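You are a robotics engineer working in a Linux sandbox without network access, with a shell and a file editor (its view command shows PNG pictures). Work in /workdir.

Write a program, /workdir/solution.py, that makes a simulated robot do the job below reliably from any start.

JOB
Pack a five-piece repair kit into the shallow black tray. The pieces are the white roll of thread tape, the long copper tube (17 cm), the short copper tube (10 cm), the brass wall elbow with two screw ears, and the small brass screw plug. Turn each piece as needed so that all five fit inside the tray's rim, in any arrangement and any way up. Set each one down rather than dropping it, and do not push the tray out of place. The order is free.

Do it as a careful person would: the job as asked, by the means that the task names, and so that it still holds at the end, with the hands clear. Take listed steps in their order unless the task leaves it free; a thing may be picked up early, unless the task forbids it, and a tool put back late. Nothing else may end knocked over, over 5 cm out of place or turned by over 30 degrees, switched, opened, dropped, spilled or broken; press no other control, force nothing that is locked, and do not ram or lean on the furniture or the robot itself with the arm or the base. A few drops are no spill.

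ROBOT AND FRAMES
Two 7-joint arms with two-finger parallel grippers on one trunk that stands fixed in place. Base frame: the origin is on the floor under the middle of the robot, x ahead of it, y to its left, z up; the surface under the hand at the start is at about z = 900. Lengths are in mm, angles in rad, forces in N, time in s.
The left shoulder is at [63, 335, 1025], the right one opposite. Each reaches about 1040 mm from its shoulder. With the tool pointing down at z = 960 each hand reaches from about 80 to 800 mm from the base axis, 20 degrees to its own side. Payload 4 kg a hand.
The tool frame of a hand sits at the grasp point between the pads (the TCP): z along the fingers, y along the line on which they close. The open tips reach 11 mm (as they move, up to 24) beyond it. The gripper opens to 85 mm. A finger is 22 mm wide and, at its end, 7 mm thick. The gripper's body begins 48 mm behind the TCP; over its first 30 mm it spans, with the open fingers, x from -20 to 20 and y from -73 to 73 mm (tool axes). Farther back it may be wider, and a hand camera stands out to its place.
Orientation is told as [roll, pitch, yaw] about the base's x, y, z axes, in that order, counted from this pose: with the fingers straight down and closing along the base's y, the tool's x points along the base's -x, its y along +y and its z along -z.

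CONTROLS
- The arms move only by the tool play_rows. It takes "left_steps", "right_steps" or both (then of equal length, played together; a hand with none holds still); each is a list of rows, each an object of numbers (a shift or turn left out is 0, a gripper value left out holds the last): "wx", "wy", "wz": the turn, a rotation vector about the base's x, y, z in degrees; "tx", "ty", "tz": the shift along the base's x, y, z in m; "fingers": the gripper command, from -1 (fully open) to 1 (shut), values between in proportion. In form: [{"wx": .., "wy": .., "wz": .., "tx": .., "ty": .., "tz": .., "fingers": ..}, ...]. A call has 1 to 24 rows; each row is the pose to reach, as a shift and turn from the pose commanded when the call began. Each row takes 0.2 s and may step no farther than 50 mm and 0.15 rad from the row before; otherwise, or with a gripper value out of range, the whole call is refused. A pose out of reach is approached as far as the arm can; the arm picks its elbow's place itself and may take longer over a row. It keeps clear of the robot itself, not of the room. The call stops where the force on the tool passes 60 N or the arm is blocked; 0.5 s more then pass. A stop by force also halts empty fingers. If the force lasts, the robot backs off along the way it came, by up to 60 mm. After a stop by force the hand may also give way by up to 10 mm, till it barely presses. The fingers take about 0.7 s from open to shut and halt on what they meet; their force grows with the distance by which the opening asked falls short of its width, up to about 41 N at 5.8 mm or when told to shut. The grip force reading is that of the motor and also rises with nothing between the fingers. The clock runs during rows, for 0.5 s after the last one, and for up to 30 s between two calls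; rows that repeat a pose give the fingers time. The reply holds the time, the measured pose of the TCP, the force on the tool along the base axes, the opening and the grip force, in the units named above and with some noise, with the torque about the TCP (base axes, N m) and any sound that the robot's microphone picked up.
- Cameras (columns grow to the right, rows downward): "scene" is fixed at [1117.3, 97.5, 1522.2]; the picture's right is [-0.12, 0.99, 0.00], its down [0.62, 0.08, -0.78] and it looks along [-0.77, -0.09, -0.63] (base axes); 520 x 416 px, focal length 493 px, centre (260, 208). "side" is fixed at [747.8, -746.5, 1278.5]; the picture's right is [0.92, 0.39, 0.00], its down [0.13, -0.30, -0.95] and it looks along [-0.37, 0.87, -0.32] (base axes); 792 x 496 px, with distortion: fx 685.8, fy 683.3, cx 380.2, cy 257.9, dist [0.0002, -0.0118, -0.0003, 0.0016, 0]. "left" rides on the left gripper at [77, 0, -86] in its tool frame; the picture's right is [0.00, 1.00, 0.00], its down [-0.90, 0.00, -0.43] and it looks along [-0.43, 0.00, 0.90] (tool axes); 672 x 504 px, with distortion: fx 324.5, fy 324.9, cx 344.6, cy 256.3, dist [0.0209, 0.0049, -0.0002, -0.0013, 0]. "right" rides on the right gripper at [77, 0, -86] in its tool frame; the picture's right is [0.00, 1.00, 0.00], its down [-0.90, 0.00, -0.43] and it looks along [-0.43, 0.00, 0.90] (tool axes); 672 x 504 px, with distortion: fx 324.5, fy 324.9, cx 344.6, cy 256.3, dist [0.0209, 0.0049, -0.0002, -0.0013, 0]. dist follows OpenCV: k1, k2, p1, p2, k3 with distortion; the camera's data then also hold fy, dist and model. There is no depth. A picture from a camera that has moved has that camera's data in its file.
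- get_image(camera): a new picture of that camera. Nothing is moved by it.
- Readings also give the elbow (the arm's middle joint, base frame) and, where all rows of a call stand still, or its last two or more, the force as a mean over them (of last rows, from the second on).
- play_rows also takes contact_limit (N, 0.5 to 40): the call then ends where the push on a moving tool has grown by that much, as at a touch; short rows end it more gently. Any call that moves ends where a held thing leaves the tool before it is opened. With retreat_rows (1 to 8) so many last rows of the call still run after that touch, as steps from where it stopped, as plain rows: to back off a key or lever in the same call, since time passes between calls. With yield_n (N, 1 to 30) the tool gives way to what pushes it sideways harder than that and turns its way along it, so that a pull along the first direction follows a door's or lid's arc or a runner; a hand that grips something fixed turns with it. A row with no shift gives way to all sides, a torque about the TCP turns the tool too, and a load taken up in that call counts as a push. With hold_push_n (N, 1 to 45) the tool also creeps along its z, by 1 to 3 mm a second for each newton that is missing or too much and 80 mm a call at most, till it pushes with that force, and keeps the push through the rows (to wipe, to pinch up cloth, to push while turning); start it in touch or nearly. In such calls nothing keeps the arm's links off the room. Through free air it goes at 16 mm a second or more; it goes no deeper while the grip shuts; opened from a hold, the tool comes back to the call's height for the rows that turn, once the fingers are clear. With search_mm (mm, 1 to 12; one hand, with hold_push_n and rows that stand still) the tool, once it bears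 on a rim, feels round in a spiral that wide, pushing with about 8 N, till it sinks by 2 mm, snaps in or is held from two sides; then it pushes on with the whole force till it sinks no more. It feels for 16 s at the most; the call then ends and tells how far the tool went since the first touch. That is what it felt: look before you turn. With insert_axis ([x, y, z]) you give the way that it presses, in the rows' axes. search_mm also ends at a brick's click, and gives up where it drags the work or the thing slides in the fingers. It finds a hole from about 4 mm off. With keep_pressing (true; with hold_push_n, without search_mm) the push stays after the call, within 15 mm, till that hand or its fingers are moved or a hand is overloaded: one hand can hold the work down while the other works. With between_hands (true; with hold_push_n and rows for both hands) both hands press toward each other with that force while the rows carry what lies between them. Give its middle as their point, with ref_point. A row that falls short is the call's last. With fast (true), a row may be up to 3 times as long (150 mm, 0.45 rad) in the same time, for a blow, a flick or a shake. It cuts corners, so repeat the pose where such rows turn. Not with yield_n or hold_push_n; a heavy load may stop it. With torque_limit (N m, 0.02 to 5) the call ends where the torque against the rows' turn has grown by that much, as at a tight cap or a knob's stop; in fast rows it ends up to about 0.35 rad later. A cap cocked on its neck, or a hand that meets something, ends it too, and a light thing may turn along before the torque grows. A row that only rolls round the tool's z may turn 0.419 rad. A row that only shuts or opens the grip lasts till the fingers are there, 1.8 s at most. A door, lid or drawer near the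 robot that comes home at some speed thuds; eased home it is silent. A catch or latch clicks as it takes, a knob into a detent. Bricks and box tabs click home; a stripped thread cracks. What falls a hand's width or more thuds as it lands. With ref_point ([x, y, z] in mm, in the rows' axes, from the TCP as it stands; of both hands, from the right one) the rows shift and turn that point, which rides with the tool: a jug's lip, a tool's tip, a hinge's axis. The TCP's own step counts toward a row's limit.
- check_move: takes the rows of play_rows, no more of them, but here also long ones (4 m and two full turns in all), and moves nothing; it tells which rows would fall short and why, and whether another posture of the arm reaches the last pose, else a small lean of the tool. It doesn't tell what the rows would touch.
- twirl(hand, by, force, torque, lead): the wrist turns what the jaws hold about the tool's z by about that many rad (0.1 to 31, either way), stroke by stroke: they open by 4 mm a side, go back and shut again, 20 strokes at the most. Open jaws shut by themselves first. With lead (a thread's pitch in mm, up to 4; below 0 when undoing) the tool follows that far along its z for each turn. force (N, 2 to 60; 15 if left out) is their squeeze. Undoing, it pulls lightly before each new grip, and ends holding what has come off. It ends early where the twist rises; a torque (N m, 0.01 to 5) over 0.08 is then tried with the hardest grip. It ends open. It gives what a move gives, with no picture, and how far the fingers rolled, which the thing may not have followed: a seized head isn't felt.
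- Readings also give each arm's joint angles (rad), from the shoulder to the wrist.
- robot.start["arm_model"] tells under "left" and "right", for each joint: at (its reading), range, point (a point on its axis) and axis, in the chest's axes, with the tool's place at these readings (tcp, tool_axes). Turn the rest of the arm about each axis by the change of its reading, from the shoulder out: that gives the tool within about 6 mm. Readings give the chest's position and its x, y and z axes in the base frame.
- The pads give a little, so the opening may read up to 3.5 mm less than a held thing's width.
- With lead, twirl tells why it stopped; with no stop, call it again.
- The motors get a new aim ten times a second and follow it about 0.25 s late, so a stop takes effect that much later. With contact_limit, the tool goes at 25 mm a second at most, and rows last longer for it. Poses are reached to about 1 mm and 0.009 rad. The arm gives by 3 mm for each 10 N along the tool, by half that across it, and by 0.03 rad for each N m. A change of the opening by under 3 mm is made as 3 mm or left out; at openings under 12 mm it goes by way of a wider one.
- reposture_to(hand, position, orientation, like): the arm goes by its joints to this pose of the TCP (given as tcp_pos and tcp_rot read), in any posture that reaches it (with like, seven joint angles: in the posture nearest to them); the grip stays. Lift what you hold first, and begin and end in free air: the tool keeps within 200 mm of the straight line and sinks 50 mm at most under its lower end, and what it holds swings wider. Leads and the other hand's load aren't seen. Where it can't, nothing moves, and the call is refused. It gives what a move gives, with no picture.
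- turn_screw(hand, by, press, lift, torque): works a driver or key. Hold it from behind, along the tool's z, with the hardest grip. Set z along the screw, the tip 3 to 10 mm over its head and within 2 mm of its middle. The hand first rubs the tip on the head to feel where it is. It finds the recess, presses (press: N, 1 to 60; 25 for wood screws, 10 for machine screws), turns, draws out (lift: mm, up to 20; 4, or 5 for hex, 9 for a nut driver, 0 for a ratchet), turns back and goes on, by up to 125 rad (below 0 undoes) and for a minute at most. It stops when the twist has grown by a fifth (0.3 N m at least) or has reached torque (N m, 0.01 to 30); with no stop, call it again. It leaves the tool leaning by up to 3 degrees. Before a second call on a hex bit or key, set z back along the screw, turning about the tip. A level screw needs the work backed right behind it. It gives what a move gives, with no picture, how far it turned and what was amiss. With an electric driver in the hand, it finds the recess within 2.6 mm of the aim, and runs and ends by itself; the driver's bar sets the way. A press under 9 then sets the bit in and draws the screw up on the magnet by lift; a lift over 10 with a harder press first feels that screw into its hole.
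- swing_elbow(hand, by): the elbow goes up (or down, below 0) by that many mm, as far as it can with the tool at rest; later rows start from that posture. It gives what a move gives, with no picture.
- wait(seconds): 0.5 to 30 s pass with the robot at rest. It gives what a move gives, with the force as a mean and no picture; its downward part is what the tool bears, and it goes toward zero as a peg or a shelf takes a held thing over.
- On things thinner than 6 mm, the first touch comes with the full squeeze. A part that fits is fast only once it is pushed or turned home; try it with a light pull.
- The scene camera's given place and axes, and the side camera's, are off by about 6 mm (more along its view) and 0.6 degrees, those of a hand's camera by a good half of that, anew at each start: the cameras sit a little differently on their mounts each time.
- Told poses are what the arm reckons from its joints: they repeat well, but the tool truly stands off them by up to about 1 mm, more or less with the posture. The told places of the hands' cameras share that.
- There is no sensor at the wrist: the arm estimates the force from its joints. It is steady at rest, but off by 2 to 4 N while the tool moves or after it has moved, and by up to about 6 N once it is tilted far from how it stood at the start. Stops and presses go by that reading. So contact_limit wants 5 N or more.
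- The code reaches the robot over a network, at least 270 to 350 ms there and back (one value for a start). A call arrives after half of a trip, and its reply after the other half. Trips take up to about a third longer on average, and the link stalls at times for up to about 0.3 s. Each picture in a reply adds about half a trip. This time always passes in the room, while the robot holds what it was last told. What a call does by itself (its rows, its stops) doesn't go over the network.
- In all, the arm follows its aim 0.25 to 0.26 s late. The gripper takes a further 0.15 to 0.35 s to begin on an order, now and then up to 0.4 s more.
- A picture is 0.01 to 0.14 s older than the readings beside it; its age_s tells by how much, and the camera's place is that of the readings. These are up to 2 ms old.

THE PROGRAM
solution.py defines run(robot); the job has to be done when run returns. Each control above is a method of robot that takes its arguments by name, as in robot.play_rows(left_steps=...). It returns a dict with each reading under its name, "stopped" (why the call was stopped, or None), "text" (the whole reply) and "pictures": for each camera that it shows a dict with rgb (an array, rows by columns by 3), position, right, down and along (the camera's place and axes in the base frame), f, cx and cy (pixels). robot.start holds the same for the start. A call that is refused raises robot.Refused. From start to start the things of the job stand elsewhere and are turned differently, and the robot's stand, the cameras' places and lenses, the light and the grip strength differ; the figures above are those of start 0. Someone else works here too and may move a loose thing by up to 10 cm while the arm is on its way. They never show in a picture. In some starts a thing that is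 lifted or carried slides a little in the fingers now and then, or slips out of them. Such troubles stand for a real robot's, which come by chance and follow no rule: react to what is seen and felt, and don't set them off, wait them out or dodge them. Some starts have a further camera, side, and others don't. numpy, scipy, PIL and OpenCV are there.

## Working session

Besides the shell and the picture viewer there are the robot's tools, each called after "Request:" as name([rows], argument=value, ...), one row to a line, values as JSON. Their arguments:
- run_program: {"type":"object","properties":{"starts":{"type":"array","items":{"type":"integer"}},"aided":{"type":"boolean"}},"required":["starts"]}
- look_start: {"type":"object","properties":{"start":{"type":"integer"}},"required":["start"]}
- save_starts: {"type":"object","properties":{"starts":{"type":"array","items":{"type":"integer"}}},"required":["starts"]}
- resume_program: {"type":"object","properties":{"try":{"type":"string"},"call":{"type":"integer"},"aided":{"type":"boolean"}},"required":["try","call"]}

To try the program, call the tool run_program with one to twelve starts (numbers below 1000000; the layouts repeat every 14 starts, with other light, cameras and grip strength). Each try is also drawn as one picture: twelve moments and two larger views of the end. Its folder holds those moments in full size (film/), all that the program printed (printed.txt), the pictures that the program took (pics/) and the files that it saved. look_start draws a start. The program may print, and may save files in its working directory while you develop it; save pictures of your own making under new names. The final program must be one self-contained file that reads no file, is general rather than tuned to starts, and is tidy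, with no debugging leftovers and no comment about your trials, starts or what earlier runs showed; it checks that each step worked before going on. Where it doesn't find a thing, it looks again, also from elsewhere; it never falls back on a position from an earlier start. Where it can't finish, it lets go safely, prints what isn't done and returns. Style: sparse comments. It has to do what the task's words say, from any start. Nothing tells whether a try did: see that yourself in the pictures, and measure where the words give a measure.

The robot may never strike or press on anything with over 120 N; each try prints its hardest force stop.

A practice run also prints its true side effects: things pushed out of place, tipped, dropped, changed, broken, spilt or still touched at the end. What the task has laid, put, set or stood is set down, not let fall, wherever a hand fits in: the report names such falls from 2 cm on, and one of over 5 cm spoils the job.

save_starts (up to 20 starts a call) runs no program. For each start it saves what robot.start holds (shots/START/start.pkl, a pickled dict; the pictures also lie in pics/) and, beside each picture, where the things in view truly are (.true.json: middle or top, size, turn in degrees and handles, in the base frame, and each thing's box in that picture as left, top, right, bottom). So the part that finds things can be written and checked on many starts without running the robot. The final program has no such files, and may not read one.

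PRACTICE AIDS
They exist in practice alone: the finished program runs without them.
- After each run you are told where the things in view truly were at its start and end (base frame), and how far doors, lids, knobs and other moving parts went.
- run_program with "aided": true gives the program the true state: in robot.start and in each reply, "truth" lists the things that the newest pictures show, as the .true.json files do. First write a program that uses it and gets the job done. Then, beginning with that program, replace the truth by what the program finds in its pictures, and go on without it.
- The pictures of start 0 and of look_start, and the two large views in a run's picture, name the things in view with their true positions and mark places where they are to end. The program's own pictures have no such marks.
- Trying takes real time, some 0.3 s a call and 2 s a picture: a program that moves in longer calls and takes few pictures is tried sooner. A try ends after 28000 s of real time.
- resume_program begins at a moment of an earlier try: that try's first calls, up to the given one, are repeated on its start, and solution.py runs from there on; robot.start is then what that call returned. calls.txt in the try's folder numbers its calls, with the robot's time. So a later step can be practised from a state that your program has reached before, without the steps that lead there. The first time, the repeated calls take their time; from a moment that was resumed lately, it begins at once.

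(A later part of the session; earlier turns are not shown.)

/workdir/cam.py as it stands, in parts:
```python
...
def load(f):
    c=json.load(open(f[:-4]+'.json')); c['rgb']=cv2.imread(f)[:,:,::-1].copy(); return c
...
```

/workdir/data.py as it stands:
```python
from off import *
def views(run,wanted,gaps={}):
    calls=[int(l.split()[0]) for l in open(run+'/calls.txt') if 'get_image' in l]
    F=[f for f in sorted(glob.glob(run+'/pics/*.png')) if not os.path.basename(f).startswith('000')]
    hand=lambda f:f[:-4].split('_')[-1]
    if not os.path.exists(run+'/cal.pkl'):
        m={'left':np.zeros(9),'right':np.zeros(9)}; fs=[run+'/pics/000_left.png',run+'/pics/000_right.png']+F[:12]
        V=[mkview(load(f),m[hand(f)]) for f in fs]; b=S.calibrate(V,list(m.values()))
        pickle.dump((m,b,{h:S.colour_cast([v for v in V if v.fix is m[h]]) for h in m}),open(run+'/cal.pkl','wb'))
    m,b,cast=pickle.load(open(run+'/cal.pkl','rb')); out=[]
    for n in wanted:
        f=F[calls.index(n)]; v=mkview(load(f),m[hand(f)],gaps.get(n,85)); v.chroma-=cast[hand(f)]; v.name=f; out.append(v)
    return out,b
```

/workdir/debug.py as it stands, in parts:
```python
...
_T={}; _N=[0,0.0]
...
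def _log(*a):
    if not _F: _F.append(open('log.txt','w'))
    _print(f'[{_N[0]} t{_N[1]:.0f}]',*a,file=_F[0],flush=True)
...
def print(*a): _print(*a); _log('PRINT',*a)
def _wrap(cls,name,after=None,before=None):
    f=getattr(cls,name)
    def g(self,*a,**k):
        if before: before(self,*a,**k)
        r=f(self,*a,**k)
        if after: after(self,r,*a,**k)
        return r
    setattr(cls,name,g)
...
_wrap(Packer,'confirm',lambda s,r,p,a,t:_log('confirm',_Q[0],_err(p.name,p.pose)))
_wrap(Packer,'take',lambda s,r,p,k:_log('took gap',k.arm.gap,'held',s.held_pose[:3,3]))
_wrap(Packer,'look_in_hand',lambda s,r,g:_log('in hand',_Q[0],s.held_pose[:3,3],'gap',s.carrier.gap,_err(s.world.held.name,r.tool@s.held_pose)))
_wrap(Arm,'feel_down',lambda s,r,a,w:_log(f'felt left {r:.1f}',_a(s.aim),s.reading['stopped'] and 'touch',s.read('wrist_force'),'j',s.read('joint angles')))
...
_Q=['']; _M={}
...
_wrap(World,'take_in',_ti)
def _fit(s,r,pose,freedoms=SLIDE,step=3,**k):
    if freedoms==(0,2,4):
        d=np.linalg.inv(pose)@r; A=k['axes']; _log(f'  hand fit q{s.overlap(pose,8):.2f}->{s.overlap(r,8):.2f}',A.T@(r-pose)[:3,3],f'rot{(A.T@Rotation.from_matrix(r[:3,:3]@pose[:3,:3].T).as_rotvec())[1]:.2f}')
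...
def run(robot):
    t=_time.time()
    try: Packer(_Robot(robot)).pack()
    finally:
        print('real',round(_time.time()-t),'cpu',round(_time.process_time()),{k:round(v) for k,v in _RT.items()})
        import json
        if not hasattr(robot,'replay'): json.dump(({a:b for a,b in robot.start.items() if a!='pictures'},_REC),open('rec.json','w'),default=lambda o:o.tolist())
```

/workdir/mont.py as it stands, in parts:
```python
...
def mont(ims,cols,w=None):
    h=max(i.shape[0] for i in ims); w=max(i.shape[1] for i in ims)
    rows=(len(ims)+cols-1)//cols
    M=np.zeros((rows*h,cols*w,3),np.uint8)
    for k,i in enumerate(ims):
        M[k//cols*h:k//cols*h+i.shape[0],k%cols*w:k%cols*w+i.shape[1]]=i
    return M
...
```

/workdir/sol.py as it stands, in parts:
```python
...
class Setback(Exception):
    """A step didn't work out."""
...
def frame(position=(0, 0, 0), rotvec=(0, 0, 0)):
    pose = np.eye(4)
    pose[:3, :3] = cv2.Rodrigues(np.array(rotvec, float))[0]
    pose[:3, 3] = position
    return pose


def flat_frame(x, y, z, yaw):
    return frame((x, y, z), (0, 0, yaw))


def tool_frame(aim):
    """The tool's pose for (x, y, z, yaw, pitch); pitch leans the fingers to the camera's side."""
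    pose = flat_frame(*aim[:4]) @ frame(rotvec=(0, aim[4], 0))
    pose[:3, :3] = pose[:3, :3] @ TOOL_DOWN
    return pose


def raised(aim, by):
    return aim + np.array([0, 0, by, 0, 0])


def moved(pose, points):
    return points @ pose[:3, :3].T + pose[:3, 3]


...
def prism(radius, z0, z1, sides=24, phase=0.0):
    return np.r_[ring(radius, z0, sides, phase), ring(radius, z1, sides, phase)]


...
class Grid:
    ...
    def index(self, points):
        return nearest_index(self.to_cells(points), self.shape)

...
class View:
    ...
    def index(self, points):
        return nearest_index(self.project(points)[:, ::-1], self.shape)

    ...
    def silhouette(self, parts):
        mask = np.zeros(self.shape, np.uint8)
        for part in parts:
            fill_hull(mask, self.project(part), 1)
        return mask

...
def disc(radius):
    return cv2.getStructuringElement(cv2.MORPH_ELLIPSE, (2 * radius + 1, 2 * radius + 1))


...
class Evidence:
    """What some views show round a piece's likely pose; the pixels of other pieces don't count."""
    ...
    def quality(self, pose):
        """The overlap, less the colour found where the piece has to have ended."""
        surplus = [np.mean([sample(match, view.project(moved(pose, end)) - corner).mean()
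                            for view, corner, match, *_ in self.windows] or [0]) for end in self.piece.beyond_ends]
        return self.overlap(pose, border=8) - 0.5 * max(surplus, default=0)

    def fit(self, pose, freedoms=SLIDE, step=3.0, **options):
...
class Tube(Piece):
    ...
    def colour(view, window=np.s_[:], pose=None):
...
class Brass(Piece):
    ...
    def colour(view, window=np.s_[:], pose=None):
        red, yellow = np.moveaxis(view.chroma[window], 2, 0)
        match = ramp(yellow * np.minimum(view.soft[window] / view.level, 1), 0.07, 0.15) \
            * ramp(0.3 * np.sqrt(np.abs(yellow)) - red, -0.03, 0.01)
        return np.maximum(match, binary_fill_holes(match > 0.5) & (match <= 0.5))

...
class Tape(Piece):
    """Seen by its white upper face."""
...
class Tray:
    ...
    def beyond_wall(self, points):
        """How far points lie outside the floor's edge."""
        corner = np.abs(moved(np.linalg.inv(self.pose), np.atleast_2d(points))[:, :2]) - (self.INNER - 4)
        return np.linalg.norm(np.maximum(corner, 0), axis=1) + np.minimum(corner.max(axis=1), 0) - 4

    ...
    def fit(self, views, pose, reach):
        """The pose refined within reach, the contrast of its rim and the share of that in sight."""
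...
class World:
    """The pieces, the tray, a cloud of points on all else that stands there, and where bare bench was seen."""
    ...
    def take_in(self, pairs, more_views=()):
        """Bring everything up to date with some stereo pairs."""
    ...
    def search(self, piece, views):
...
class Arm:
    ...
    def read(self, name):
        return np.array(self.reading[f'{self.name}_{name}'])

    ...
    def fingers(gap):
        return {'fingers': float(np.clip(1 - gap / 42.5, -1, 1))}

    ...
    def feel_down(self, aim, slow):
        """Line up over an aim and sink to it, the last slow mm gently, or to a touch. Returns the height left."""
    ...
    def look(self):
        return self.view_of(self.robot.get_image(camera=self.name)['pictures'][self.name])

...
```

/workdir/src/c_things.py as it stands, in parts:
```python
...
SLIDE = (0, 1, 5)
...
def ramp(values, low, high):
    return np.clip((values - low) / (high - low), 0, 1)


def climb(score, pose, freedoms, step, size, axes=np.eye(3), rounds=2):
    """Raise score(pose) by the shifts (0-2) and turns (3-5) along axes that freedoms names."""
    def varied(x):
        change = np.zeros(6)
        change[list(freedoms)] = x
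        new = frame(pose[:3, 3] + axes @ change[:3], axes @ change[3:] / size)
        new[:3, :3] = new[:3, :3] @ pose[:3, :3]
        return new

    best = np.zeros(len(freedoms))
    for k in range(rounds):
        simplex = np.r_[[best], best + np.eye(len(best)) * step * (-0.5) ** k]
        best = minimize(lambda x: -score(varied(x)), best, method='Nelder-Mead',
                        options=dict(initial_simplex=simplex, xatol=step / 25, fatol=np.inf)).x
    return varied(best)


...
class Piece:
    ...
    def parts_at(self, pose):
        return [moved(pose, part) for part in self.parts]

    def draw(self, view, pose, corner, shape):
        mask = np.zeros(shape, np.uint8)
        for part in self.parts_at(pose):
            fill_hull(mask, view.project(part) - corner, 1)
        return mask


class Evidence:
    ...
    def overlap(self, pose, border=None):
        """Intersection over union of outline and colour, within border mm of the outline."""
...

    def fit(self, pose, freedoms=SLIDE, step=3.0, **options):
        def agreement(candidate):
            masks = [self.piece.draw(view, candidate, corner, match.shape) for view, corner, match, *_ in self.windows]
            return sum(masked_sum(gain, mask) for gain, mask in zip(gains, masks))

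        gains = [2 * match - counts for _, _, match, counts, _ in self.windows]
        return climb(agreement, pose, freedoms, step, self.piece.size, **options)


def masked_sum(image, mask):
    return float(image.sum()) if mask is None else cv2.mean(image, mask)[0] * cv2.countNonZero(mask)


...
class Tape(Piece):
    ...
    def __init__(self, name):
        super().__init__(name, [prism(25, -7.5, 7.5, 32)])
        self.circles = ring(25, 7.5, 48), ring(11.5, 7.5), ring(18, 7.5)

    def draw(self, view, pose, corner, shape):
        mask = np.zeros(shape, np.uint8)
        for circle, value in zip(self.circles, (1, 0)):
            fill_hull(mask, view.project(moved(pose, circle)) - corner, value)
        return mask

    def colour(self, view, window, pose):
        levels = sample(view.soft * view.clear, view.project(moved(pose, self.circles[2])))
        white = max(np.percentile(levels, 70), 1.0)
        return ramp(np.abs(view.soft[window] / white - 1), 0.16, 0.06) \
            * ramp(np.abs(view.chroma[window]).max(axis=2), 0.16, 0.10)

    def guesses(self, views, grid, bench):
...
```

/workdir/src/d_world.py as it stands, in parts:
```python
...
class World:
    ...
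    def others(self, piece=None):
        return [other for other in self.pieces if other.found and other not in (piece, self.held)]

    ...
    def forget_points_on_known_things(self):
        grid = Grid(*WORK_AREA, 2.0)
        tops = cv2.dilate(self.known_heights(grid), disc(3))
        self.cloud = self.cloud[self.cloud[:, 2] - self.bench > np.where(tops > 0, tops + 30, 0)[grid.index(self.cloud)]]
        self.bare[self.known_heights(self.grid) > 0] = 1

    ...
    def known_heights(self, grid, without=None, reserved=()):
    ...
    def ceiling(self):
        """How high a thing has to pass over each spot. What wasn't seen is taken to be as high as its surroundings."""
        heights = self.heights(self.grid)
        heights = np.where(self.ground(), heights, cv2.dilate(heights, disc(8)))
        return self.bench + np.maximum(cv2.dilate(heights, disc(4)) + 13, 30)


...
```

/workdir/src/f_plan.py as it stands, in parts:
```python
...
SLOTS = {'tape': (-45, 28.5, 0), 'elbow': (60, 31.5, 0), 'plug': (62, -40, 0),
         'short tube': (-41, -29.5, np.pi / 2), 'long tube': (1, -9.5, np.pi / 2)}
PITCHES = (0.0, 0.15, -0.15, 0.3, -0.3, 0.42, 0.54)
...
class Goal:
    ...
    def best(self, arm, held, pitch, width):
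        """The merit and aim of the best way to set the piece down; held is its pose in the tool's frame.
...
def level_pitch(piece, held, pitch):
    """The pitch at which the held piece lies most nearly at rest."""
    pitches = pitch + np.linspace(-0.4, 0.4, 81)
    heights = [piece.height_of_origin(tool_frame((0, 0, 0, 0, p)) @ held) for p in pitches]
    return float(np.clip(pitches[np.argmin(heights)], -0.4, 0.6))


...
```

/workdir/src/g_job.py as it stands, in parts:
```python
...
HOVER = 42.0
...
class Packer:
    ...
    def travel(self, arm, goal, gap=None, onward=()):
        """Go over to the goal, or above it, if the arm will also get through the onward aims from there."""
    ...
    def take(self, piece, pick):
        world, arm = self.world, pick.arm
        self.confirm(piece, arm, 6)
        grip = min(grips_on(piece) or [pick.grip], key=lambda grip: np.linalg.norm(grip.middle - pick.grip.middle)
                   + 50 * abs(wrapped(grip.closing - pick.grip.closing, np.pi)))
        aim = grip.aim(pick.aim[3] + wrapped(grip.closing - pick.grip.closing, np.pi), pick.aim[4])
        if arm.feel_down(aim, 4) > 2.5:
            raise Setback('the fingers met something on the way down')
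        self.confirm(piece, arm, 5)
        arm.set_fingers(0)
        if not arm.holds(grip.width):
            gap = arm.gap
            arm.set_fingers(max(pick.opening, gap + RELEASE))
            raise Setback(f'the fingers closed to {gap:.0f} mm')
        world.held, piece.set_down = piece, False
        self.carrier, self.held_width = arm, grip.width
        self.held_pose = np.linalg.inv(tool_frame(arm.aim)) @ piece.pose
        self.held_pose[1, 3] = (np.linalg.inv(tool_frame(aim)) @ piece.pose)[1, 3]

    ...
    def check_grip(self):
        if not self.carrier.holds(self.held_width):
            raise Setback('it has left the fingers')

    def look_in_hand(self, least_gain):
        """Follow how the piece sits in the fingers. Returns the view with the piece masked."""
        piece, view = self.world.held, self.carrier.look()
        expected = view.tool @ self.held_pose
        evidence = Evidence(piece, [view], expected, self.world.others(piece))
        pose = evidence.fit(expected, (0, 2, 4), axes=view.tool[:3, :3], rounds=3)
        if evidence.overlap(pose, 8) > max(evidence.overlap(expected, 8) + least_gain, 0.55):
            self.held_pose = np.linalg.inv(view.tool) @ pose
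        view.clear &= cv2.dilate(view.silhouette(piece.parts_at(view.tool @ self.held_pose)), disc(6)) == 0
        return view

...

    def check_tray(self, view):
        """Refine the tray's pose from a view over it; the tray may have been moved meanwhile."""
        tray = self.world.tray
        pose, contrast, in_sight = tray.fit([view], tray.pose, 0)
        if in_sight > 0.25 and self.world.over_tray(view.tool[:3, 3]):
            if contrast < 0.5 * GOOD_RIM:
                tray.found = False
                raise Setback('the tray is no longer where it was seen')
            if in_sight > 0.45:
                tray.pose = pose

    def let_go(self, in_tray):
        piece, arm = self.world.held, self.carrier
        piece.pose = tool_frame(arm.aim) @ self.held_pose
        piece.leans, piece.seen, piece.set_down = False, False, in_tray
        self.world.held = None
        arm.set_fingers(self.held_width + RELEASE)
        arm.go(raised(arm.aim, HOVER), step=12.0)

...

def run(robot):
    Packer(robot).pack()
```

View /workdir/pics/m1.png

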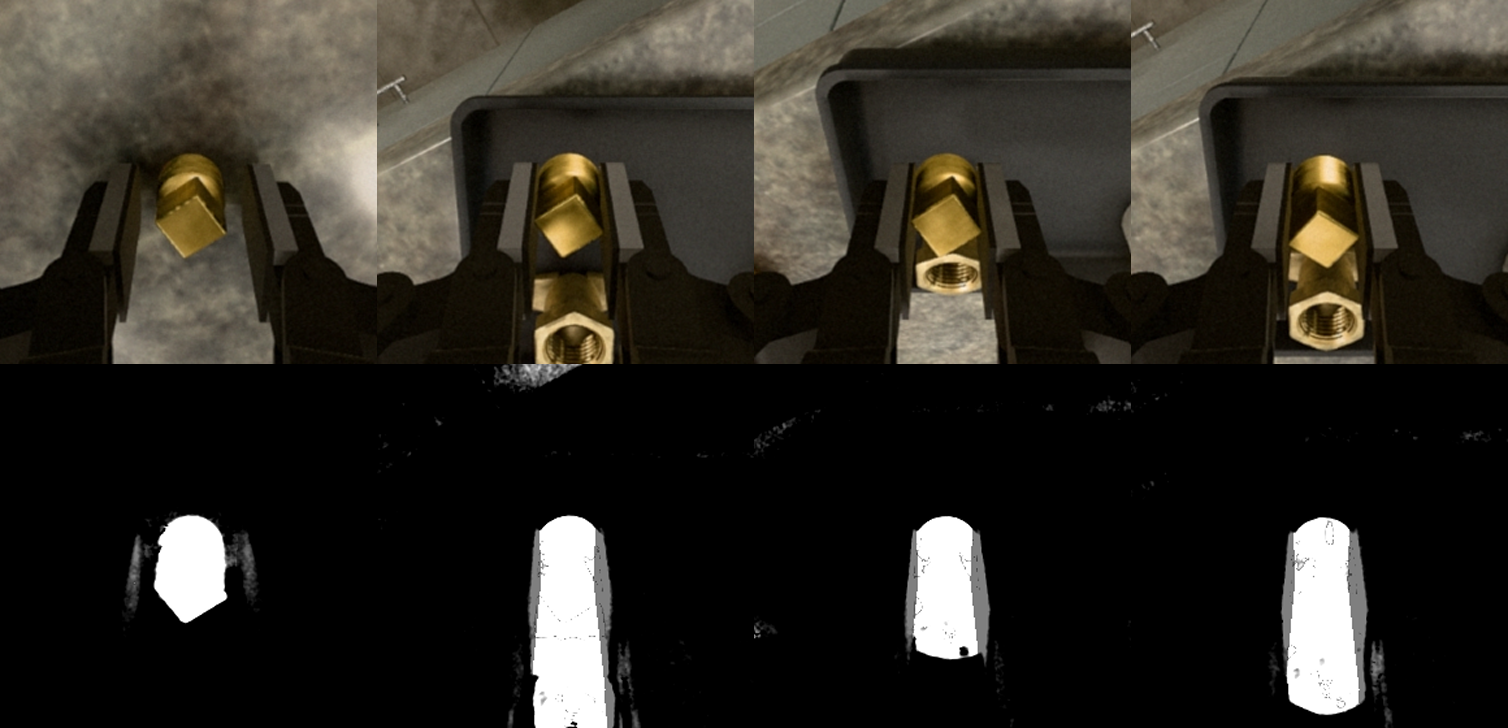

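```bash
cd /workdir && show(){ awk -v a=$2 -v b=$3 '{n=substr($1,2)+0; if(n>=a&&n<=b)print}' runs/$1/log.txt | sed 's/ j \[.*//' | cut -c1-210; echo; }; grep -n "left the tool" -B7 -A8 runs/013_start7/log.txt runs/013_start8/log.txt -h | sed 's/ j \[.*//' | cut -c1-200; python3 - <<'E'
import glob,re
for f in sorted(glob.glob('/workdir/runs/013*/log.txt')):
    name=''
    for l in open(f):
        if '==' in l: name=l.split('== ')[1].strip()
        if 'hand fit' in l: hf=l.split('hand fit')[1].strip()
        m=re.search(r'in hand.*err\[(.*)\] tilt(\d+)',l)
        if m:
            e=[float(x) for x in m[1].split()]
            if max(map(abs,e))>2.6 or int(m[2])>4: print(f.split('/')[-2][4:],name,l.split('in hand')[0],hf,'err',e,m[2])
E
```

```text
14-[58 t97] == elbow try 1
15-[66 t109] seen tray c0.00; short tube q0.95 [574. 385. 908.]; elbow q0.96 [569. 221. 914.]
16-[66 t109] plan left [568.8 221.2 932.3] y3.34 p0.15 w27.7 open40 off0 m21.0 -> slot_goal [ 507.8 -169.8  936.3] y3.14 p0.15  err[ 0.  -0.2 -0.3] tilt0
17-[69 t114] confirm q0.96 vis1.00  err[ 0.  -0.1 -0.3] tilt0
18-[70 t118] felt left 0.5 [569.  220.4 932.8] y3.33 p0.15 None [-0.8 -0.1  0.2]
19-[71 t118] confirm q0.98 vis0.88  err[ 0.2 -0.3 -0.3] tilt0
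20-[72 t120] took gap 27.5 held [-2.2  0.2 18.9]
21:[75 t122] STOP stopped in row 1 (left hand): the held thing left the tool; the commanded pose is now the measured one [568.7 219.9 962.8] y3.33 p0.15
22:[75 t122] PRINT elbow: the left arm stopped: stopped in row 1 (left hand): the held thing left the tool; the commanded pose is now the measured one
23-[75 t122] == elbow try 2
24-[81 t127] seen tray c0.00; short tube q0.95 [576. 386. 908.]; elbow q0.96 [568. 218. 914.]
25-[81 t127] plan left [567.6 217.8 932.3] y3.30 p0.15 w27.7 open40 off0 m20.9 -> slot_goal [ 507.8 -169.8  936.3] y3.14 p0.15  err[ 0.9 -0.7 -0.3] tilt0
26-[84 t133] confirm q0.95 vis1.00  err[ 0.6 -0.4 -0.3] tilt0
27-[85 t137] felt left -1.0 [566.8 218.4 931.3] y3.30 p0.15 None [-2.3 -0.3 -0.1]
28-[86 t137] confirm q0.98 vis0.88  err[ 0.8 -0.3 -0.3] tilt0
29-[87 t139] took gap 27.5 held [-1.5 -0.1 17.8]
30-[92 t148]   hand fit q0.93->0.98 [-2.1 -0.   3.9] rot-0.05
--
14-[59 t105] == elbow try 1
15-[67 t119] seen tray c0.00; long tube q0.95 [383. 128. 909.]; short tube q0.94 [519. 369. 909.]; elbow q0.96 [483. 190. 915.]
16-[67 t119] plan left [483.1 190.2 931.5] y2.28 p0.00 w27.7 open40 off0 m22.3 -> slot_goal [ 436.1 -200.7  935.5] y2.54 p0.00  err[-0.6 -0.8  0.3] tilt0
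17-[70 t124] confirm q0.94 vis1.00  err[-0.2 -1.4  0.3] tilt0
18-[71 t128] felt left -0.6 [482.8 190.1 930.9] y2.29 p0.00 None [ 0.3 -1.7  0. ]
19-[72 t128] confirm q0.95 vis0.90  err[-0.1 -1.4  0.3] tilt0
20-[73 t130] took gap 27.8 held [ 0.8 -0.1 16.8]
21:[76 t133] STOP stopped in row 1 (left hand): the held thing left the tool; the commanded pose is now the measured one [482.7 188.8 960.7] y2.29 p0.00
22:[76 t133] PRINT elbow: the left arm stopped: stopped in row 1 (left hand): the held thing left the tool; the commanded pose is now the measured one
23-[76 t133] == elbow try 2
24-[82 t139] seen tray c0.00; long tube q0.96 [383. 129. 909.]; elbow q0.96 [485. 190. 915.]
25-[82 t139] plan left [484.7 190.3 931.5] y2.35 p0.00 w27.7 open40 off0 m22.4 -> slot_goal [ 436.1 -200.7  935.5] y2.54 p0.00  err[-0.1  0.1  0.3] tilt0
26-[85 t145] confirm q0.94 vis1.00  err[ 0.7 -0.6  0.3] tilt0
27-[86 t149] felt left 0.3 [486.1 190.  931.8] y2.37 p-0.01 None [ 2.5 -2.9  0.2]
28-[87 t149] confirm q0.95 vis0.90  err[ 0.4 -0.7  0.3] tilt0
29-[88 t151] took gap 27.8 held [-0.2  0.3 17.5]
30-[93 t161]   hand fit q0.94->0.97 [-1.7 -0.   2.9] rot0.02
start3 tape try 1 [52 t88]  q0.60->0.68 [ 3.9  0.  -5.6] rot-0.01 err [4.1, 2.3, 5.8] 4
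start3 tape try 1 [56 t97]  q0.55->0.59 [-0.   0.   1.3] rot-0.05 err [-2.1, -2.3, 4.7] 5
start5 plug try 1 [139 t238]  q0.76->0.98 [  5.8  -0.  -13. ] rot0.46 err [-2.2, 2.1, 13.6] 0
start5 plug try 1 [142 t240]  q0.90->0.98 [-2.5  0.   3.5] rot-0.23 err [-4.6, 2.4, 7.7] 23
start5 plug try 1 [148 t248]  q0.97->0.99 [ 0.4 -0.   1.6] rot-0.12 err [-2.6, 2.4, 9.6] 13
start5 plug try 1 [154 t256]  q0.97->0.98 [0.1 0.  0.6] rot0.02 err [-2.6, 2.0, 9.8] 13
start5 plug try 1 [161 t270]  q0.80->0.98 [0.1 0.  3.5] rot-0.28 err [4.4, -0.3, 6.0] 13
start5 plug try 1 [164 t274]  q0.93->0.95 [-0.1 -0.   1.1] rot0.01 err [1.9, -1.4, 7.4] 4
start7 elbow try 2 [92 t148]  q0.93->0.98 [-2.1 -0.   3.9] rot-0.05 err [2.7, 0.6, 5.0] 0
start7 long tube try 1 [203 t334]  q0.89->0.91 [-2.   0.   2.8] rot0.04 err [0.2, 2.7, 1.2] 5
start9 long tube try 3 [248 t443]  q0.91->0.91 [-0.1  0.   0.9] rot0.01 err [-3.0, -0.3, -0.2] 1
```

```bash
cd /workdir && show(){ awk -v a=$2 -v b=$3 '{n=substr($1,2)+0; if(n>=a&&n<=b)print}' runs/$1/log.txt | sed 's/ j \[.*//' | cut -c1-200; echo; }; show 013_start9 150 300 | grep -v "confirm\|hand fit\|took\|\] tray c"; for s in 2 3 5 7 8 10 12 13; do grep "seen" runs/013_start$s/log.txt | tail -1 | cut -c1-220; done; grep -c "LEANS\|LOST" runs/013*/log.txt
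```

```text
[152 t270] in hand q0.78 vis1.00 [-0.1  0.1 18.8] gap 15.6  err[0.6 0.5 0.3] tilt1
[153 t275] felt left 7.9 [485.8   0.6 927.4] y2.35 p-0.01 touch [-0.2  0.4  0.3]
[155 t278] == short tube try 2
[161 t284] seen tray c0.92; short tube q0.95 [485.   0. 909.]; plug q0.92 uv[-62.8 -40. ]
[161 t284] plan left [484.6   0.3 927.5] y2.36 p0.00 w15.9 open28 off0 m19.6 -> tray_goal [ 470.6 -104.1  931.5] y2.97 p0.00  err[-0.5  0.3  0.5] tilt0
[166 t295] felt left 0.3 [485.2  -0.  927.8] y2.35 p-0.00 None [-1.5  1.1  0. ]
[172 t301] in hand q0.80 vis1.00 [-0.1  0.  19.4] gap 15.6  err[0.5 1.2 0.9] tilt1
[174 t310] felt left 8.0 [ 468.1 -107.9  932. ] y2.97 p0.00 touch [ 0.5  0.8 -0.9]
[185 t329] seen tray c1.84; short tube q0.94 uv[ 23.5 -22.7]; tape q0.93 uv[45.7 28. ]; elbow q0.95 uv[-57.3  34.1]; plug q0.86 uv[-62.5 -40.5]
[185 t329] == long tube try 1
[193 t342] seen tray c0.11; long tube q0.96 [382. 144. 909.]
[193 t342] PRINT long tube: there is no room to set it down
[193 t342] == short tube try 3
[201 t357] seen tray c1.83; short tube q0.94 uv[ 23.2 -22.6]; tape q0.93 uv[45.9 28.1]; elbow q0.95 uv[-57.3  34. ]; plug q0.90 uv[-63.  -40.5]
[201 t357] plan left [ 491.6 -112.9  931.5] y2.97 p0.00 w15.9 open23 off-25 m16.4 -> slot_goal [ 476.3 -104.1  931.5] y2.97 p0.00  err[-0.   0.3  0.5] tilt0
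[209 t375] felt left -0.2 [ 489.6 -113.   931.3] y2.97 p0.00 None [0.1 0.4 0.7]
[215 t380] in hand q0.72 vis1.00 [-22.6   0.   19. ] gap 15.6  err[0.2 0.4 1.3] tilt1
[216 t385] felt left 8.1 [ 473.  -103.6  932. ] y2.96 p0.01 touch [-1.   0.7  2. ]
[226 t402] seen tray c1.84; short tube q0.95 uv[ 40.6 -28.2]; tape q0.93 uv[45.8 28. ]; elbow q0.95 uv[-57.3  33.9]; plug q0.86 uv[-62.8 -40.6]
[226 t402] == long tube try 3
[234 t415] seen tray c0.10; long tube q0.96 [382. 144. 909.]
[234 t415] plan right [380.3 169.1 927.5] y-1.51 p0.00 w15.9 open28 off25 m18.9 -> slot_goal [ 512.7 -130.7  931.5] y-3.31 p0.00  err[-0.3  0.1  0.5] tilt0
[242 t434] felt left 0.0 [380.  169.3 927.5] y-1.52 p-0.00 None [ 2.1 -0.1  2.7]
[248 t443] in hand q0.88 vis0.74 [-27.6   0.4  19.7] gap 15.6  err[-3.  -0.3 -0.2] tilt1
[249 t448] felt left 7.8 [ 514.4 -131.   932.2] y-3.31 p-0.01 touch [-0.8  0.   3.2]
[257 t456] seen tray c1.85; long tube q0.94 uv[-2.5 -8.3]; short tube q0.94 uv[ 40.5 -28.9]; tape q0.94 uv[45.8 28. ]; elbow q0.95 uv[-57.2  34. ]; plug q0.86 uv[-63.  -40.2]
[260 t463] PRINT All five pieces are in the tray.
[260 t463] PRINT real 712 cpu 43 {'check_move': 66, 'play_rows': 483, 'get_image': 108}

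[207 t337] seen tray c1.74; long tube q0.93 uv[-4.1  8.6]; short tube q0.91 uv[42.  28.9]; tape q0.94 uv[ 45.4 -28.1]; elbow q0.95 uv[-60.  -29.5]; plug q0.80 uv[-60.8  40.6]
[185 t316] seen tray c1.73; long tube q0.93 uv[-0.7 11.2]; short tube q0.89 uv[40.4 30.3]; tape q0.93 uv[ 47.1 -32. ]; elbow q0.94 uv[-59.2 -27.1]; plug q0.88 uv[-62.8  40.4]
[278 t460] seen tray c1.86; long tube q0.94 uv[-3.4  8.2]; short tube q0.91 uv[39.7 29.5]; tape q0.93 uv[ 45.1 -28. ]; elbow q0.94 uv[-60.2 -28.6]; plug q0.85 uv[-61.6  39.7]
[212 t347] seen tray c1.90; long tube q0.93 uv[-7.1  7.8]; short tube q0.93 uv[41.3 28.8]; tape q0.93 uv[ 45.7 -30. ]; elbow q0.96 uv[-60.  -27.9]; plug q0.81 uv[-62.3  40.1]
[210 t367] seen tray c1.94; long tube q0.91 uv[-1.3  7.8]; short tube q0.89 uv[40.1 29.1]; tape q0.93 uv[ 45.1 -27.2]; elbow q0.95 uv[-60.4 -34.8]; plug q0.91 uv[-62.6  39.5]
[180 t298] seen tray c1.66; long tube q0.93 uv[1.3 7.1]; short tube q0.93 uv[-41.1  27.9]; tape q0.93 uv[-44.9 -27.9]; elbow q0.94 uv[ 61.3 -34.1]; plug q0.88 uv[62.  41.4]
[173 t309] seen tray c1.68; long tube q0.95 uv[ 0.1 -5.7]; short tube q0.94 uv[ 40.6 -27.5]; tape q0.92 uv[44.9 28.6]; elbow q0.95 uv[-59.2  27.8]; plug q0.85 uv[-61.7 -39. ]
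[195 t331] seen tray c1.69; long tube q0.96 uv[-2.1 -8.6]; short tube q0.93 uv[ 40.5 -29.1]; tape q0.93 uv[44.2 27. ]; elbow q0.94 uv[-59.1  29.4]; plug q0.93 uv[-62.7 -41.7]
runs/013_start10/log.txt:0
runs/013_start12/log.txt:0
runs/013_start13/log.txt:0
runs/013_start2/log.txt:0
runs/013_start3/log.txt:0
runs/013_start5/log.txt:0
runs/013_start7/log.txt:0
runs/013_start8/log.txt:0
runs/013_start9/log.txt:0
```

```bash
cd /workdir && grep -h "plan " runs/013*/log.txt | grep -v slot_goal | cut -c1-200; grep "plan " runs/013_start9/log.txt | cut -c1-200;  grep -h "plan " runs/013*/log.txt | grep "w15.9" | awk '{for(i=1;i<=NF;i++) if($i ~ /^off/) print $i}' | sort | uniq -c; python3 - <<'E'
import json
s,rec=json.load(open('/workdir/runs/013_start9/rec.json')) if __import__('os').path.exists('/workdir/runs/013_start9/rec.json') else (None,None)
print(s is not None)
E
ls runs/013_start9 runs/013_start9/pics | head -20
```

```text
[141 t248] plan left [505.2 468.9 927.5] y2.14 p0.00 w15.9 open28 off0 m19.5 -> relay [485.6   0.9 927.5] y2.36 p0.00  err[-0.9 -0.1  0.5] tilt0
[161 t284] plan left [484.6   0.3 927.5] y2.36 p0.00 w15.9 open28 off0 m19.6 -> tray_goal [ 470.6 -104.1  931.5] y2.97 p0.00  err[-0.5  0.3  0.5] tilt0
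[37 t62] plan right [519.8  28.  924.1] y-2.78 p0.00 w49.8 open62 off0 m20.8 -> slot_goal [ 436.6 -155.5  928.1] y-4.88 p0.00  err[-0.2 -0.   1. ] tilt0
[51 t87] plan left [519.1  28.3 924.1] y3.28 p0.00 w50.0 open62 off0 m20.9 -> slot_goal [ 436.6 -155.5  928.1] y1.40 p0.00  err[-0.9  0.3  1. ] tilt0
[84 t150] plan left [495.7 214.4 932.8] y3.27 p-0.15 w27.7 open40 off0 m20.2 -> slot_goal [ 536.8 -176.6  936.8] y4.80 p-0.15  err[-0.5 -0.4  0.2] tilt0
[113 t205] plan right [ 574.7 -287.6  927.4] y-2.44 p0.00 w18.9 open31 off0 m22.4 -> slot_goal [ 553.1 -105.4  931.4] y-4.88 p0.00  err[-0.3  0.4  0.5] tilt0
[141 t248] plan left [505.2 468.9 927.5] y2.14 p0.00 w15.9 open28 off0 m19.5 -> relay [485.6   0.9 927.5] y2.36 p0.00  err[-0.9 -0.1  0.5] tilt0
[161 t284] plan left [484.6   0.3 927.5] y2.36 p0.00 w15.9 open28 off0 m19.6 -> tray_goal [ 470.6 -104.1  931.5] y2.97 p0.00  err[-0.5  0.3  0.5] tilt0
[201 t357] plan left [ 491.6 -112.9  931.5] y2.97 p0.00 w15.9 open23 off-25 m16.4 -> slot_goal [ 476.3 -104.1  931.5] y2.97 p0.00  err[-0.   0.3  0.5] tilt0
[234 t415] plan right [380.3 169.1 927.5] y-1.51 p0.00 w15.9 open28 off25 m18.9 -> slot_goal [ 512.7 -130.7  931.5] y-3.31 p0.00  err[-0.3  0.1  0.5] tilt0
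      7 off-25
     12 off0
      5 off25
False
runs/013_start9:
calls.txt
film
film.png
log.txt
pics
printed.txt
solution.py

runs/013_start9/pics:
000_left.json
000_left.png
000_right.json
000_right.png
000_scene.json
000_scene.png
000_side.json
000_side.png
003_left.json
003_left.png
```

```bash
cd /workdir && sed -i "s/open('rec.json','w')/open('rec.txt','w')/" debug.py && sed -n 1,8p runs/013_start9/log.txt | cut -c1-200 && cat > t16.py <<'E'
from data import *
import sys
run='runs/'+sys.argv[1]; upto=int(sys.argv[2])
calls=[int(l.split()[0]) for l in open(run+'/calls.txt') if 'get_image' in l]
V,b=views(run,calls[:12]); w=S.World(); w.bench=b
def near():
    c=w.cloud[(w.tray.beyond_wall(w.cloud)<40)]; uv=S.moved(np.linalg.inv(w.tray.pose),c)
    print(len(c),np.unique((uv/10).round()*10,axis=0)[:14].astype(int).tolist())
w.take_in([V[k:k+2] for k in range(0,12,2)]); near()
for l in [l for l in open(run+'/log.txt') if '] seen ' in l][1:]:
    n=int(l[1:].split()[0])
    if n>upto: break
    V,b=views(run,[calls[calls.index(n)-1],n]); w.take_in([V]); print(n,end=' '); near()
E
python3 t16.py 013_start9 161
```

```text
[30 t38] seen tray c1.43; long tube q0.94 [382. 144. 909.]; short tube q0.90 [505. 469. 909.]; tape q0.89 [520.  28. 908.]; elbow q0.91 [495. 215. 915.]; plug q0.90 [ 575. -288.  912.]
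[30 t38] == tape try 1
[37 t62] seen tray c0.92; tape q0.93 [520.  28. 908.]; elbow q0.93 [496. 214. 915.]
[37 t62] plan right [519.8  28.  924.1] y-2.78 p0.00 w49.8 open62 off0 m20.8 -> slot_goal [ 436.6 -155.5  928.1] y-4.88 p0.00  err[-0.2 -0.   1. ] tilt0
[43 t76] confirm q0.79 vis1.00  err[-0.5 -0.   1. ] tilt0
[44 t80] felt left 0.2 [519.5  27.7 924.3] y-2.78 p0.00 None [1.3 0.8 2.1] j [ 0.6  0.8 -0.2  1.1  0.1  1.3 -0.4]
[45 t80] PRINT tape: it is no longer where it was seen
[45 t80] == tape try 2
22 [[-120, 50, 10], [130, 50, 10], [130, 60, 10]]
37 22 [[-120, 50, 10], [130, 50, 10], [130, 60, 10]]
51 22 [[-120, 50, 10], [130, 50, 10], [130, 60, 10]]
76 0 []
84 0 []
108 0 []
113 0 []
133 80 [[70, -20, 80], [80, -30, 80], [80, -30, 90], [80, -20, 80], [110, 70, 10], [110, 80, 10], [120, 70, 10], [120, 80, 10]]
141 73 [[70, -20, 80], [80, -30, 80], [80, -30, 90], [80, -20, 80], [110, 80, 10], [120, 80, 10]]
161 81 [[-90, -70, 0], [-90, -70, 10], [-80, -70, 0], [-80, -70, 10], [-10, -100, 0], [70, -20, 80], [80, -30, 80], [80, -30, 90], [80, -20, 80], [110, 80, 10], [120, 80, 10]]
```

```bash
cd /workdir && python3 - <<'E'
s=open('src/d_world.py').read()
a=s.index("        tops = cv2.dilate(self.known_heights(grid), disc(3))"); b=s.index("        self.bare[self.known_heights")
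s=s[:a]+"        self.cloud = self.cloud[cv2.dilate(self.known_heights(grid), disc(3))[grid.index(self.cloud)] == 0]\n"+s[b:]
open('src/d_world.py','w').write(s)
E
cat > tp.py <<'E'
from data import *
import re
def tape_cases():
    "bottom confirm views of the tape with its believed pose"
    for f in sorted(glob.glob('runs/013*/log.txt')):
        run=os.path.dirname(f); name=''; L=open(f).read().split('\n')
        for i,l in enumerate(L):
            if '==' in l: name=l.split('== ')[1].split(' try')[0]
            if name=='tape' and 'felt left' in l and ' None ' in l:
                n=int(l[1:].split()[0])+1; p=[float(x) for x in re.search(r'felt left \S+ \[(.*?)\]',l)[1].split()]
                V,b=views(run,[n,n-2],{n:62,n-2:62})
                yield run,n,V,S.flat_frame(p[0],p[1],b+7.5,0)
if __name__=='__main__':
  t=S.Tape('t'); ims=[]
  for run,n,V,P in tape_cases():
    v=V[0]; w=np.s_[240:470,215:475]; e=S.Evidence(t,[v],P); Q=e.fit(P,step=2); print(run,n,f'{e.quality(Q):.2f}',(Q-P)[:2,3])
    m=t.colour(v,w,P)
    ims+=[v.rgb[w][:,:,::-1].copy(),cv2.cvtColor((m*255).astype(np.uint8),cv2.COLOR_GRAY2BGR)]
  cv2.imwrite('pics/m1.png',mont(ims,6))
E
python3 tp.py
```

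```text
runs/013_start10 46 0.87 [-0.83  0.05]
runs/013_start12 42 0.80 [ 0.63 -1.27]
runs/013_start13 46 0.87 [-0.19 -0.04]
runs/013_start13 63 0.83 [ 0.39 -0.62]
runs/013_start2 44 0.73 [ 0.91 -1.01]
runs/013_start2 67 0.59 [ 0.79 -1.02]
runs/013_start3 43 0.73 [ 1.  -0.5]
runs/013_start5 43 0.76 [1.   0.64]
runs/013_start5 75 0.63 [ 1.06 -0.6 ]
runs/013_start7 42 0.71 [ 0.09 -0.77]
runs/013_start8 45 0.80 [-0.77 -0.23]
runs/013_start9 45 0.56 [0.52 0.69]
runs/013_start9 59 0.66 [0.92 0.43]
```

View /workdir/pics/m1.png

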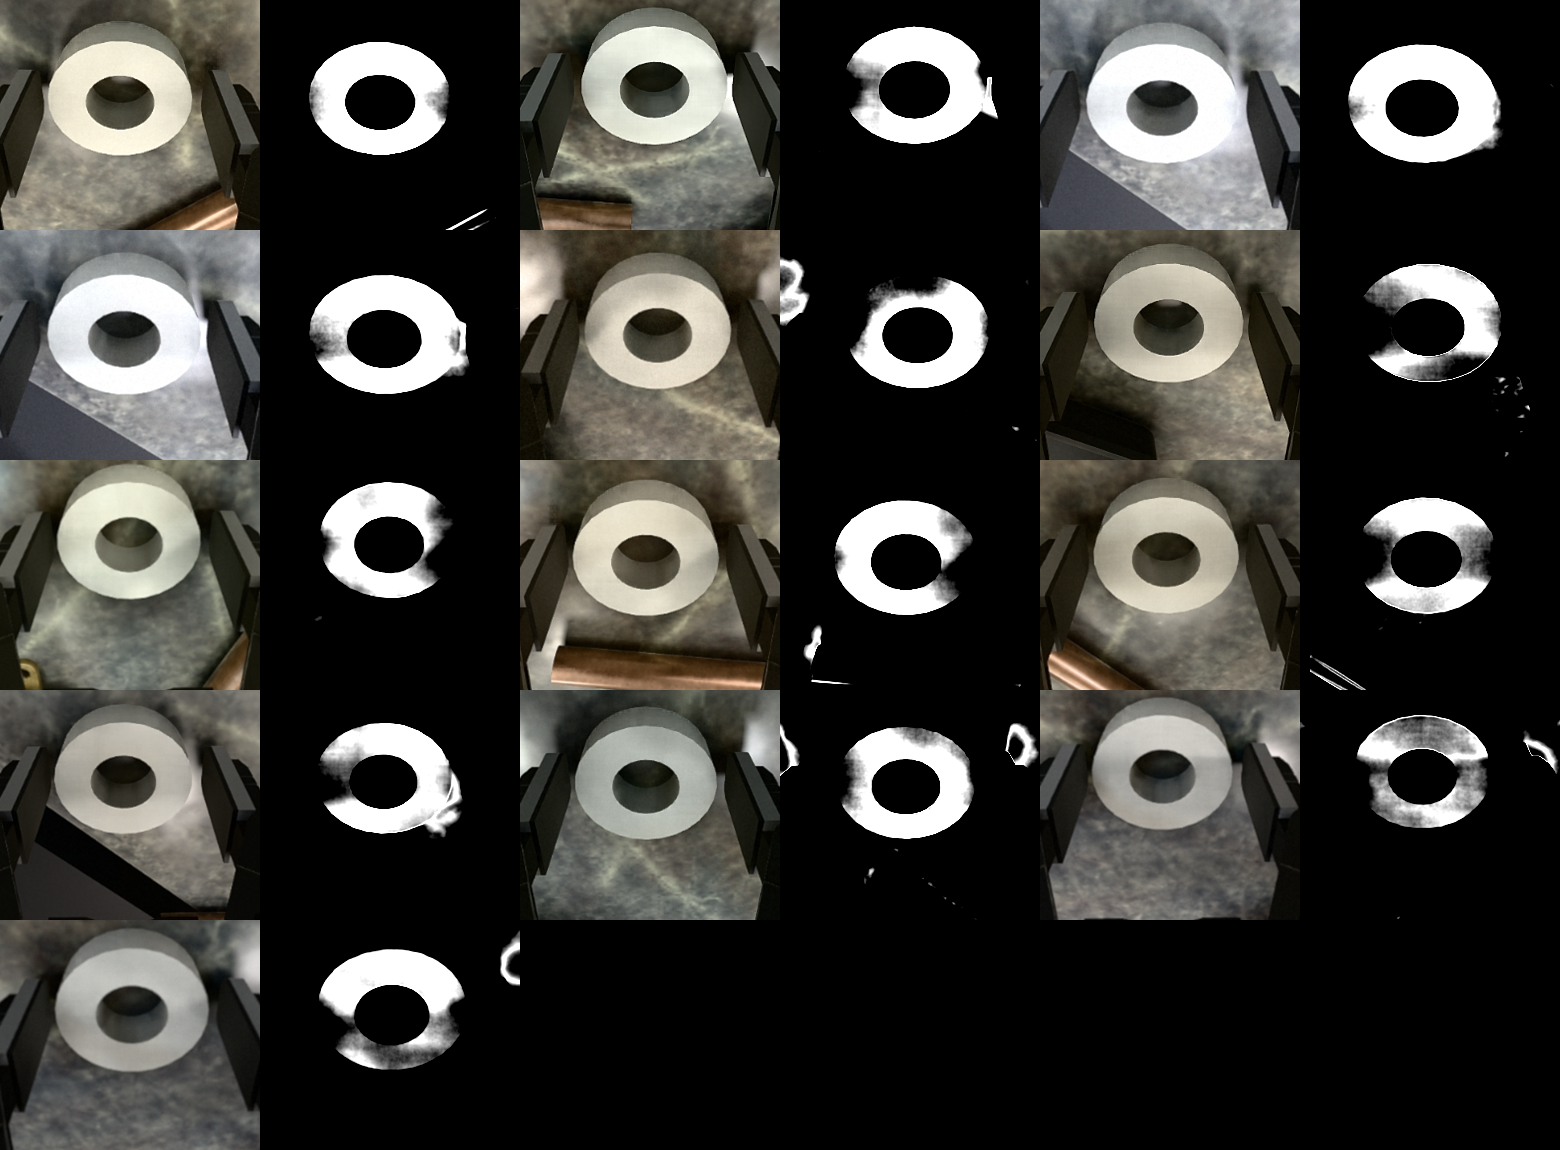

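```bash
cd /workdir && python3 - <<'E'
def sub(f,a,b,n=1):
    s=open(f).read(); assert s.count(a)>=1,(f,a); open(f,'w').write(s.replace(a,b,n))
c='src/c_things.py'
sub(c,"""        white = max(np.percentile(levels, 70), 1.0)
        return ramp(np.abs(view.soft[window] / white - 1), 0.16, 0.06) \\
            * ramp(np.abs(view.chroma[window]).max(axis=2), 0.16, 0.10)
""","""        shaded, white, lit = np.maximum(np.percentile(levels, (15, 70, 90)), 1.0)
        low, high = max(shaded, 0.78 * white), min(lit, 1.12 * white)
        return ramp(view.soft[window], 0.85 * low, 0.95 * low) * ramp(view.soft[window], 1.15 * high, 1.05 * high) \\
            * ramp(np.abs(view.chroma[window]).max(axis=2), 0.2, 0.12)
""")
sub(c,"[prism(25, -7.5, 7.5, 32)]","[prism(26.3, -7.5, 7.5, 32)]")
sub(c,"""    def fit(self, pose, freedoms=SLIDE, step=3.0, **options):""","""    def coverage(self, pose):
        \"\"\"The share of the outline that has the piece's colour.\"\"\"
        masks = [(self.piece.draw(view, pose, corner, match.shape), match, counts)
                 for view, corner, match, counts, _ in self.windows]
        return sum(masked_sum(match, mask) for mask, match, _ in masks) \\
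            / (sum(masked_sum(counts, mask) for mask, _, counts in masks) + 1)

    def fit(self, pose, freedoms=SLIDE, step=3.0):""")
sub(c,"""    def fit(self, pose, freedoms=SLIDE, step=3.0):""","""    def fit(self, pose, freedoms=SLIDE, step=3.0, rounds=2):""")
sub(c,"self.piece.size, **options)","self.piece.size, rounds)")
sub(c,'''def climb(score, pose, freedoms, step, size, axes=np.eye(3), rounds=2):
    """Raise score(pose) by the shifts (0-2) and turns (3-5) along axes that freedoms names."""''','''def climb(score, pose, freedoms, step, size, rounds=2):
    """Raise score(pose) by those shifts (0-2) and turns (3-5) that freedoms names."""''')
sub(c,"frame(pose[:3, 3] + axes @ change[:3], axes @ change[3:] / size)","frame(pose[:3, 3] + change[:3], change[3:] / size)")
g='src/g_job.py'
s=open(g).read(); a=s.index("    def look_in_hand("); b=s.index("    def check_tray(")
s=s[:a]+'''    def look_in_hand(self):
        """Follow a piece that has slid down, or swung, in the fingers. Returns the view with the piece masked."""
        piece, view = self.world.held, self.carrier.look()
        expected = view.tool @ self.held_pose
        evidence = Evidence(piece, [view], expected, self.world.others(piece))
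        pads = view.tool @ frame((0, 0, self.held_pose[2, 3]))
        swings = np.linspace(-0.6, 0.6, 31) if isinstance(piece, Tube) else [0]
        options = [frame((0, 0, -drop)) @ pads @ frame(rotvec=(0, swing, 0)) @ np.linalg.inv(pads) @ expected
                   for swing in swings for drop in range(0, 6 if isinstance(piece, Tube) else 22, 2)]
        pose = max(options, key=lambda option: evidence.overlap(option) + evidence.coverage(option))
        if evidence.coverage(pose) > max(evidence.coverage(expected) + 0.06, 0.75):
            self.held_pose = np.linalg.inv(view.tool) @ pose
        view.clear &= cv2.dilate(view.silhouette(piece.parts_at(view.tool @ self.held_pose)), disc(6)) == 0
        return view

    def put(self, piece, make_goal, aim):
        world, arm = self.world, self.carrier
        for _ in range(4):
            self.travel(arm, raised(aim, HOVER - 6))
            self.check_grip()
            self.check_tray(self.look_in_hand())
            goal, before = make_goal(piece), aim
            goal.least_room /= 2
            aim = goal.best(arm, self.held_pose, level_pitch(piece, self.held_pose, arm.aim[4]), self.held_width)[1]
            if aim is None:
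                raise Setback('there is no room to set it down')
            if np.linalg.norm((aim - before) * (1, 1, 0.5, 60, 60)) < 12:
                break
        in_tray = goal.support > world.bench
        left = arm.feel_down(raised(aim, -8), 18) - 8
        self.check_grip()
        if left > (13 if in_tray else 25):
            raise Setback('it does not come down')
        self.let_go(in_tray)

'''+s[b:]
open(g,'w').write(s)
sub(g,"self.carrier, self.held_width = arm, grip.width","self.carrier, self.held_width = arm, max(grip.width, arm.gap)")
sub('src/f_plan.py',"'short tube': (-41, -29.5, np.pi / 2), 'long tube': (1, -9.5, np.pi / 2)}","'short tube': (-41, -31, np.pi / 2), 'long tube': (1, -10.5, np.pi / 2)}")
sub('src/d_world.py',"disc(4)) + 13, 30)","disc(4)) + 16, 32)")
d='debug.py'
s=open(d).read(); a=s.index("def _fit(s,r"); b=s.index("def run(robot)")
s=s[:a]+'''_C=[]
_wrap(Evidence,'coverage',lambda s,r,p:_C.append(r))
def _rel(s):
    t=_T.get(s.world.held.name)
    return '' if t is None else moved(np.linalg.inv(tool_frame(s.carrier.aim)),np.array(t['centre'],float))
'''+s[b:]
s=s.replace("""lambda s,r,p,k:_log('took gap',k.arm.gap,'held',s.held_pose[:3,3]))""","""lambda s,r,p,k:_log('took gap',k.arm.gap,'held',s.held_pose[:3,3],'rel',_rel(s)))""")
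s=s.replace("""lambda s,r,g:_log('in hand',_Q[0],s.held_pose[:3,3],'gap',s.carrier.gap,""","""lambda s,r:_log('in hand',f'cov{_C[-1]:.2f}->{_C[-2]:.2f}',s.held_pose[:3,3],'rel',_rel(s),'gap',s.carrier.gap,""")
open(d,'w').write(s)
E
python3 tp.py; python3 t4.py; cat t11.py | head -40
```

```text
runs/013_start10 46 0.88 [-0.79  0.02]
runs/013_start12 42 0.86 [ 0.92 -0.62]
runs/013_start13 46 0.88 [-0.2  -0.22]
runs/013_start13 63 0.86 [ 0.37 -0.61]
runs/013_start2 44 0.84 [ 1.12 -0.17]
runs/013_start2 67 0.85 [ 0.88 -1.23]
runs/013_start3 43 0.86 [ 0.92 -0.58]
runs/013_start5 43 0.86 [0.87 0.36]
runs/013_start5 75 0.84 [ 0.87 -0.85]
runs/013_start7 42 0.80 [ 0.15 -0.11]
runs/013_start8 45 0.88 [-0.54  0.18]
runs/013_start9 45 0.88 [0.54 0.55]
runs/013_start9 59 0.88 [1.05 0.09]
runs/006_start0
7.989140033721924 82323 [-0.1  -0.18]
  long tube True False [-0.09  0.29] 1.0;  short tube True False [-0.53  0.09] 1.0;  tape True False [-0.13  0.04] 1.0;  elbow True False [ 0.39 -2.47] 1.0;  plug True False [-0.42 -0.41] 1.0;
runs/006_start13
8.274389266967773 86121 [ 0.13 -0.13]
  long tube True False [-0.72 -0.54] 1.0;  short tube True False [-0.83  0.53] 1.0;  tape True False [0.06 0.13] 1.0;  elbow True False [-1.46  2.01] 1.0;  plug True False [-0.35  0.54] 1.0;
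runs/006_start6
8.782926082611084 69610 [-0.57 -0.02]
  long tube True False [-0.01  1.06] 1.0;  short tube True False [ 0.34 -0.24] 1.0;  tape True False [-0.03 -0.31] 1.0;  elbow True False [-2.53 -0.08] 1.0;  plug True False [-1.14 -0.09] 1.0;
runs/006_start7
7.657707452774048 78063 [-0.14 -0.17]
  long tube True False [-0.07  0.08] 1.0;  short tube True False [-0.44  0.  ] 1.0;  tape True False [-0.04  0.24] 1.0;  elbow True False [-2.67 -0.02] 1.0;  plug True False [-0.68  0.8 ] 1.0;
from off import *
class R:
    Refused=RuntimeError
for run in sorted(glob.glob('runs/006*')):
    st=int(run.split('start')[1]); r=R(); r.start=pickle.load(open(f'shots/{st}/start.pkl','rb'))
    V,m,b=pickle.load(open(run+'/V.pkl','rb')); P=S.Packer(r); w=P.world; w.bench=b; pairs=[]
    for h in m:
        W=[v for v in V if h in v.name]; pairs+=[W[1:3],W[3:5],W[5:7]]
    w.take_in(pairs,V[:2]); print(run,P.arms[0].aim,P.arms[1].aim)
    for p in P.pieces:
        t=time.time()
        try: pick,g,aim=P.plan(p)
        except S.Setback as e: print(p.name,e); continue
        vp=S.viewpoints(w,P.arms,p.pose[:3,3],190)
        print(p.name,len(S.grips_on(p)),pick.arm.name,pick.aim,round(pick.grip.width,1),pick.grip.offset,round(pick.merit,1),getattr(g,'__name__','relay'),aim,vp[0][0].name,vp[0][1],round(time.time()-t,1))
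        p.pose=S.tool_frame(aim)@np.linalg.inv(S.tool_frame(pick.aim))@p.pose; print('    uv',(np.linalg.inv(w.tray.pose)@p.pose)[:3,3])
```

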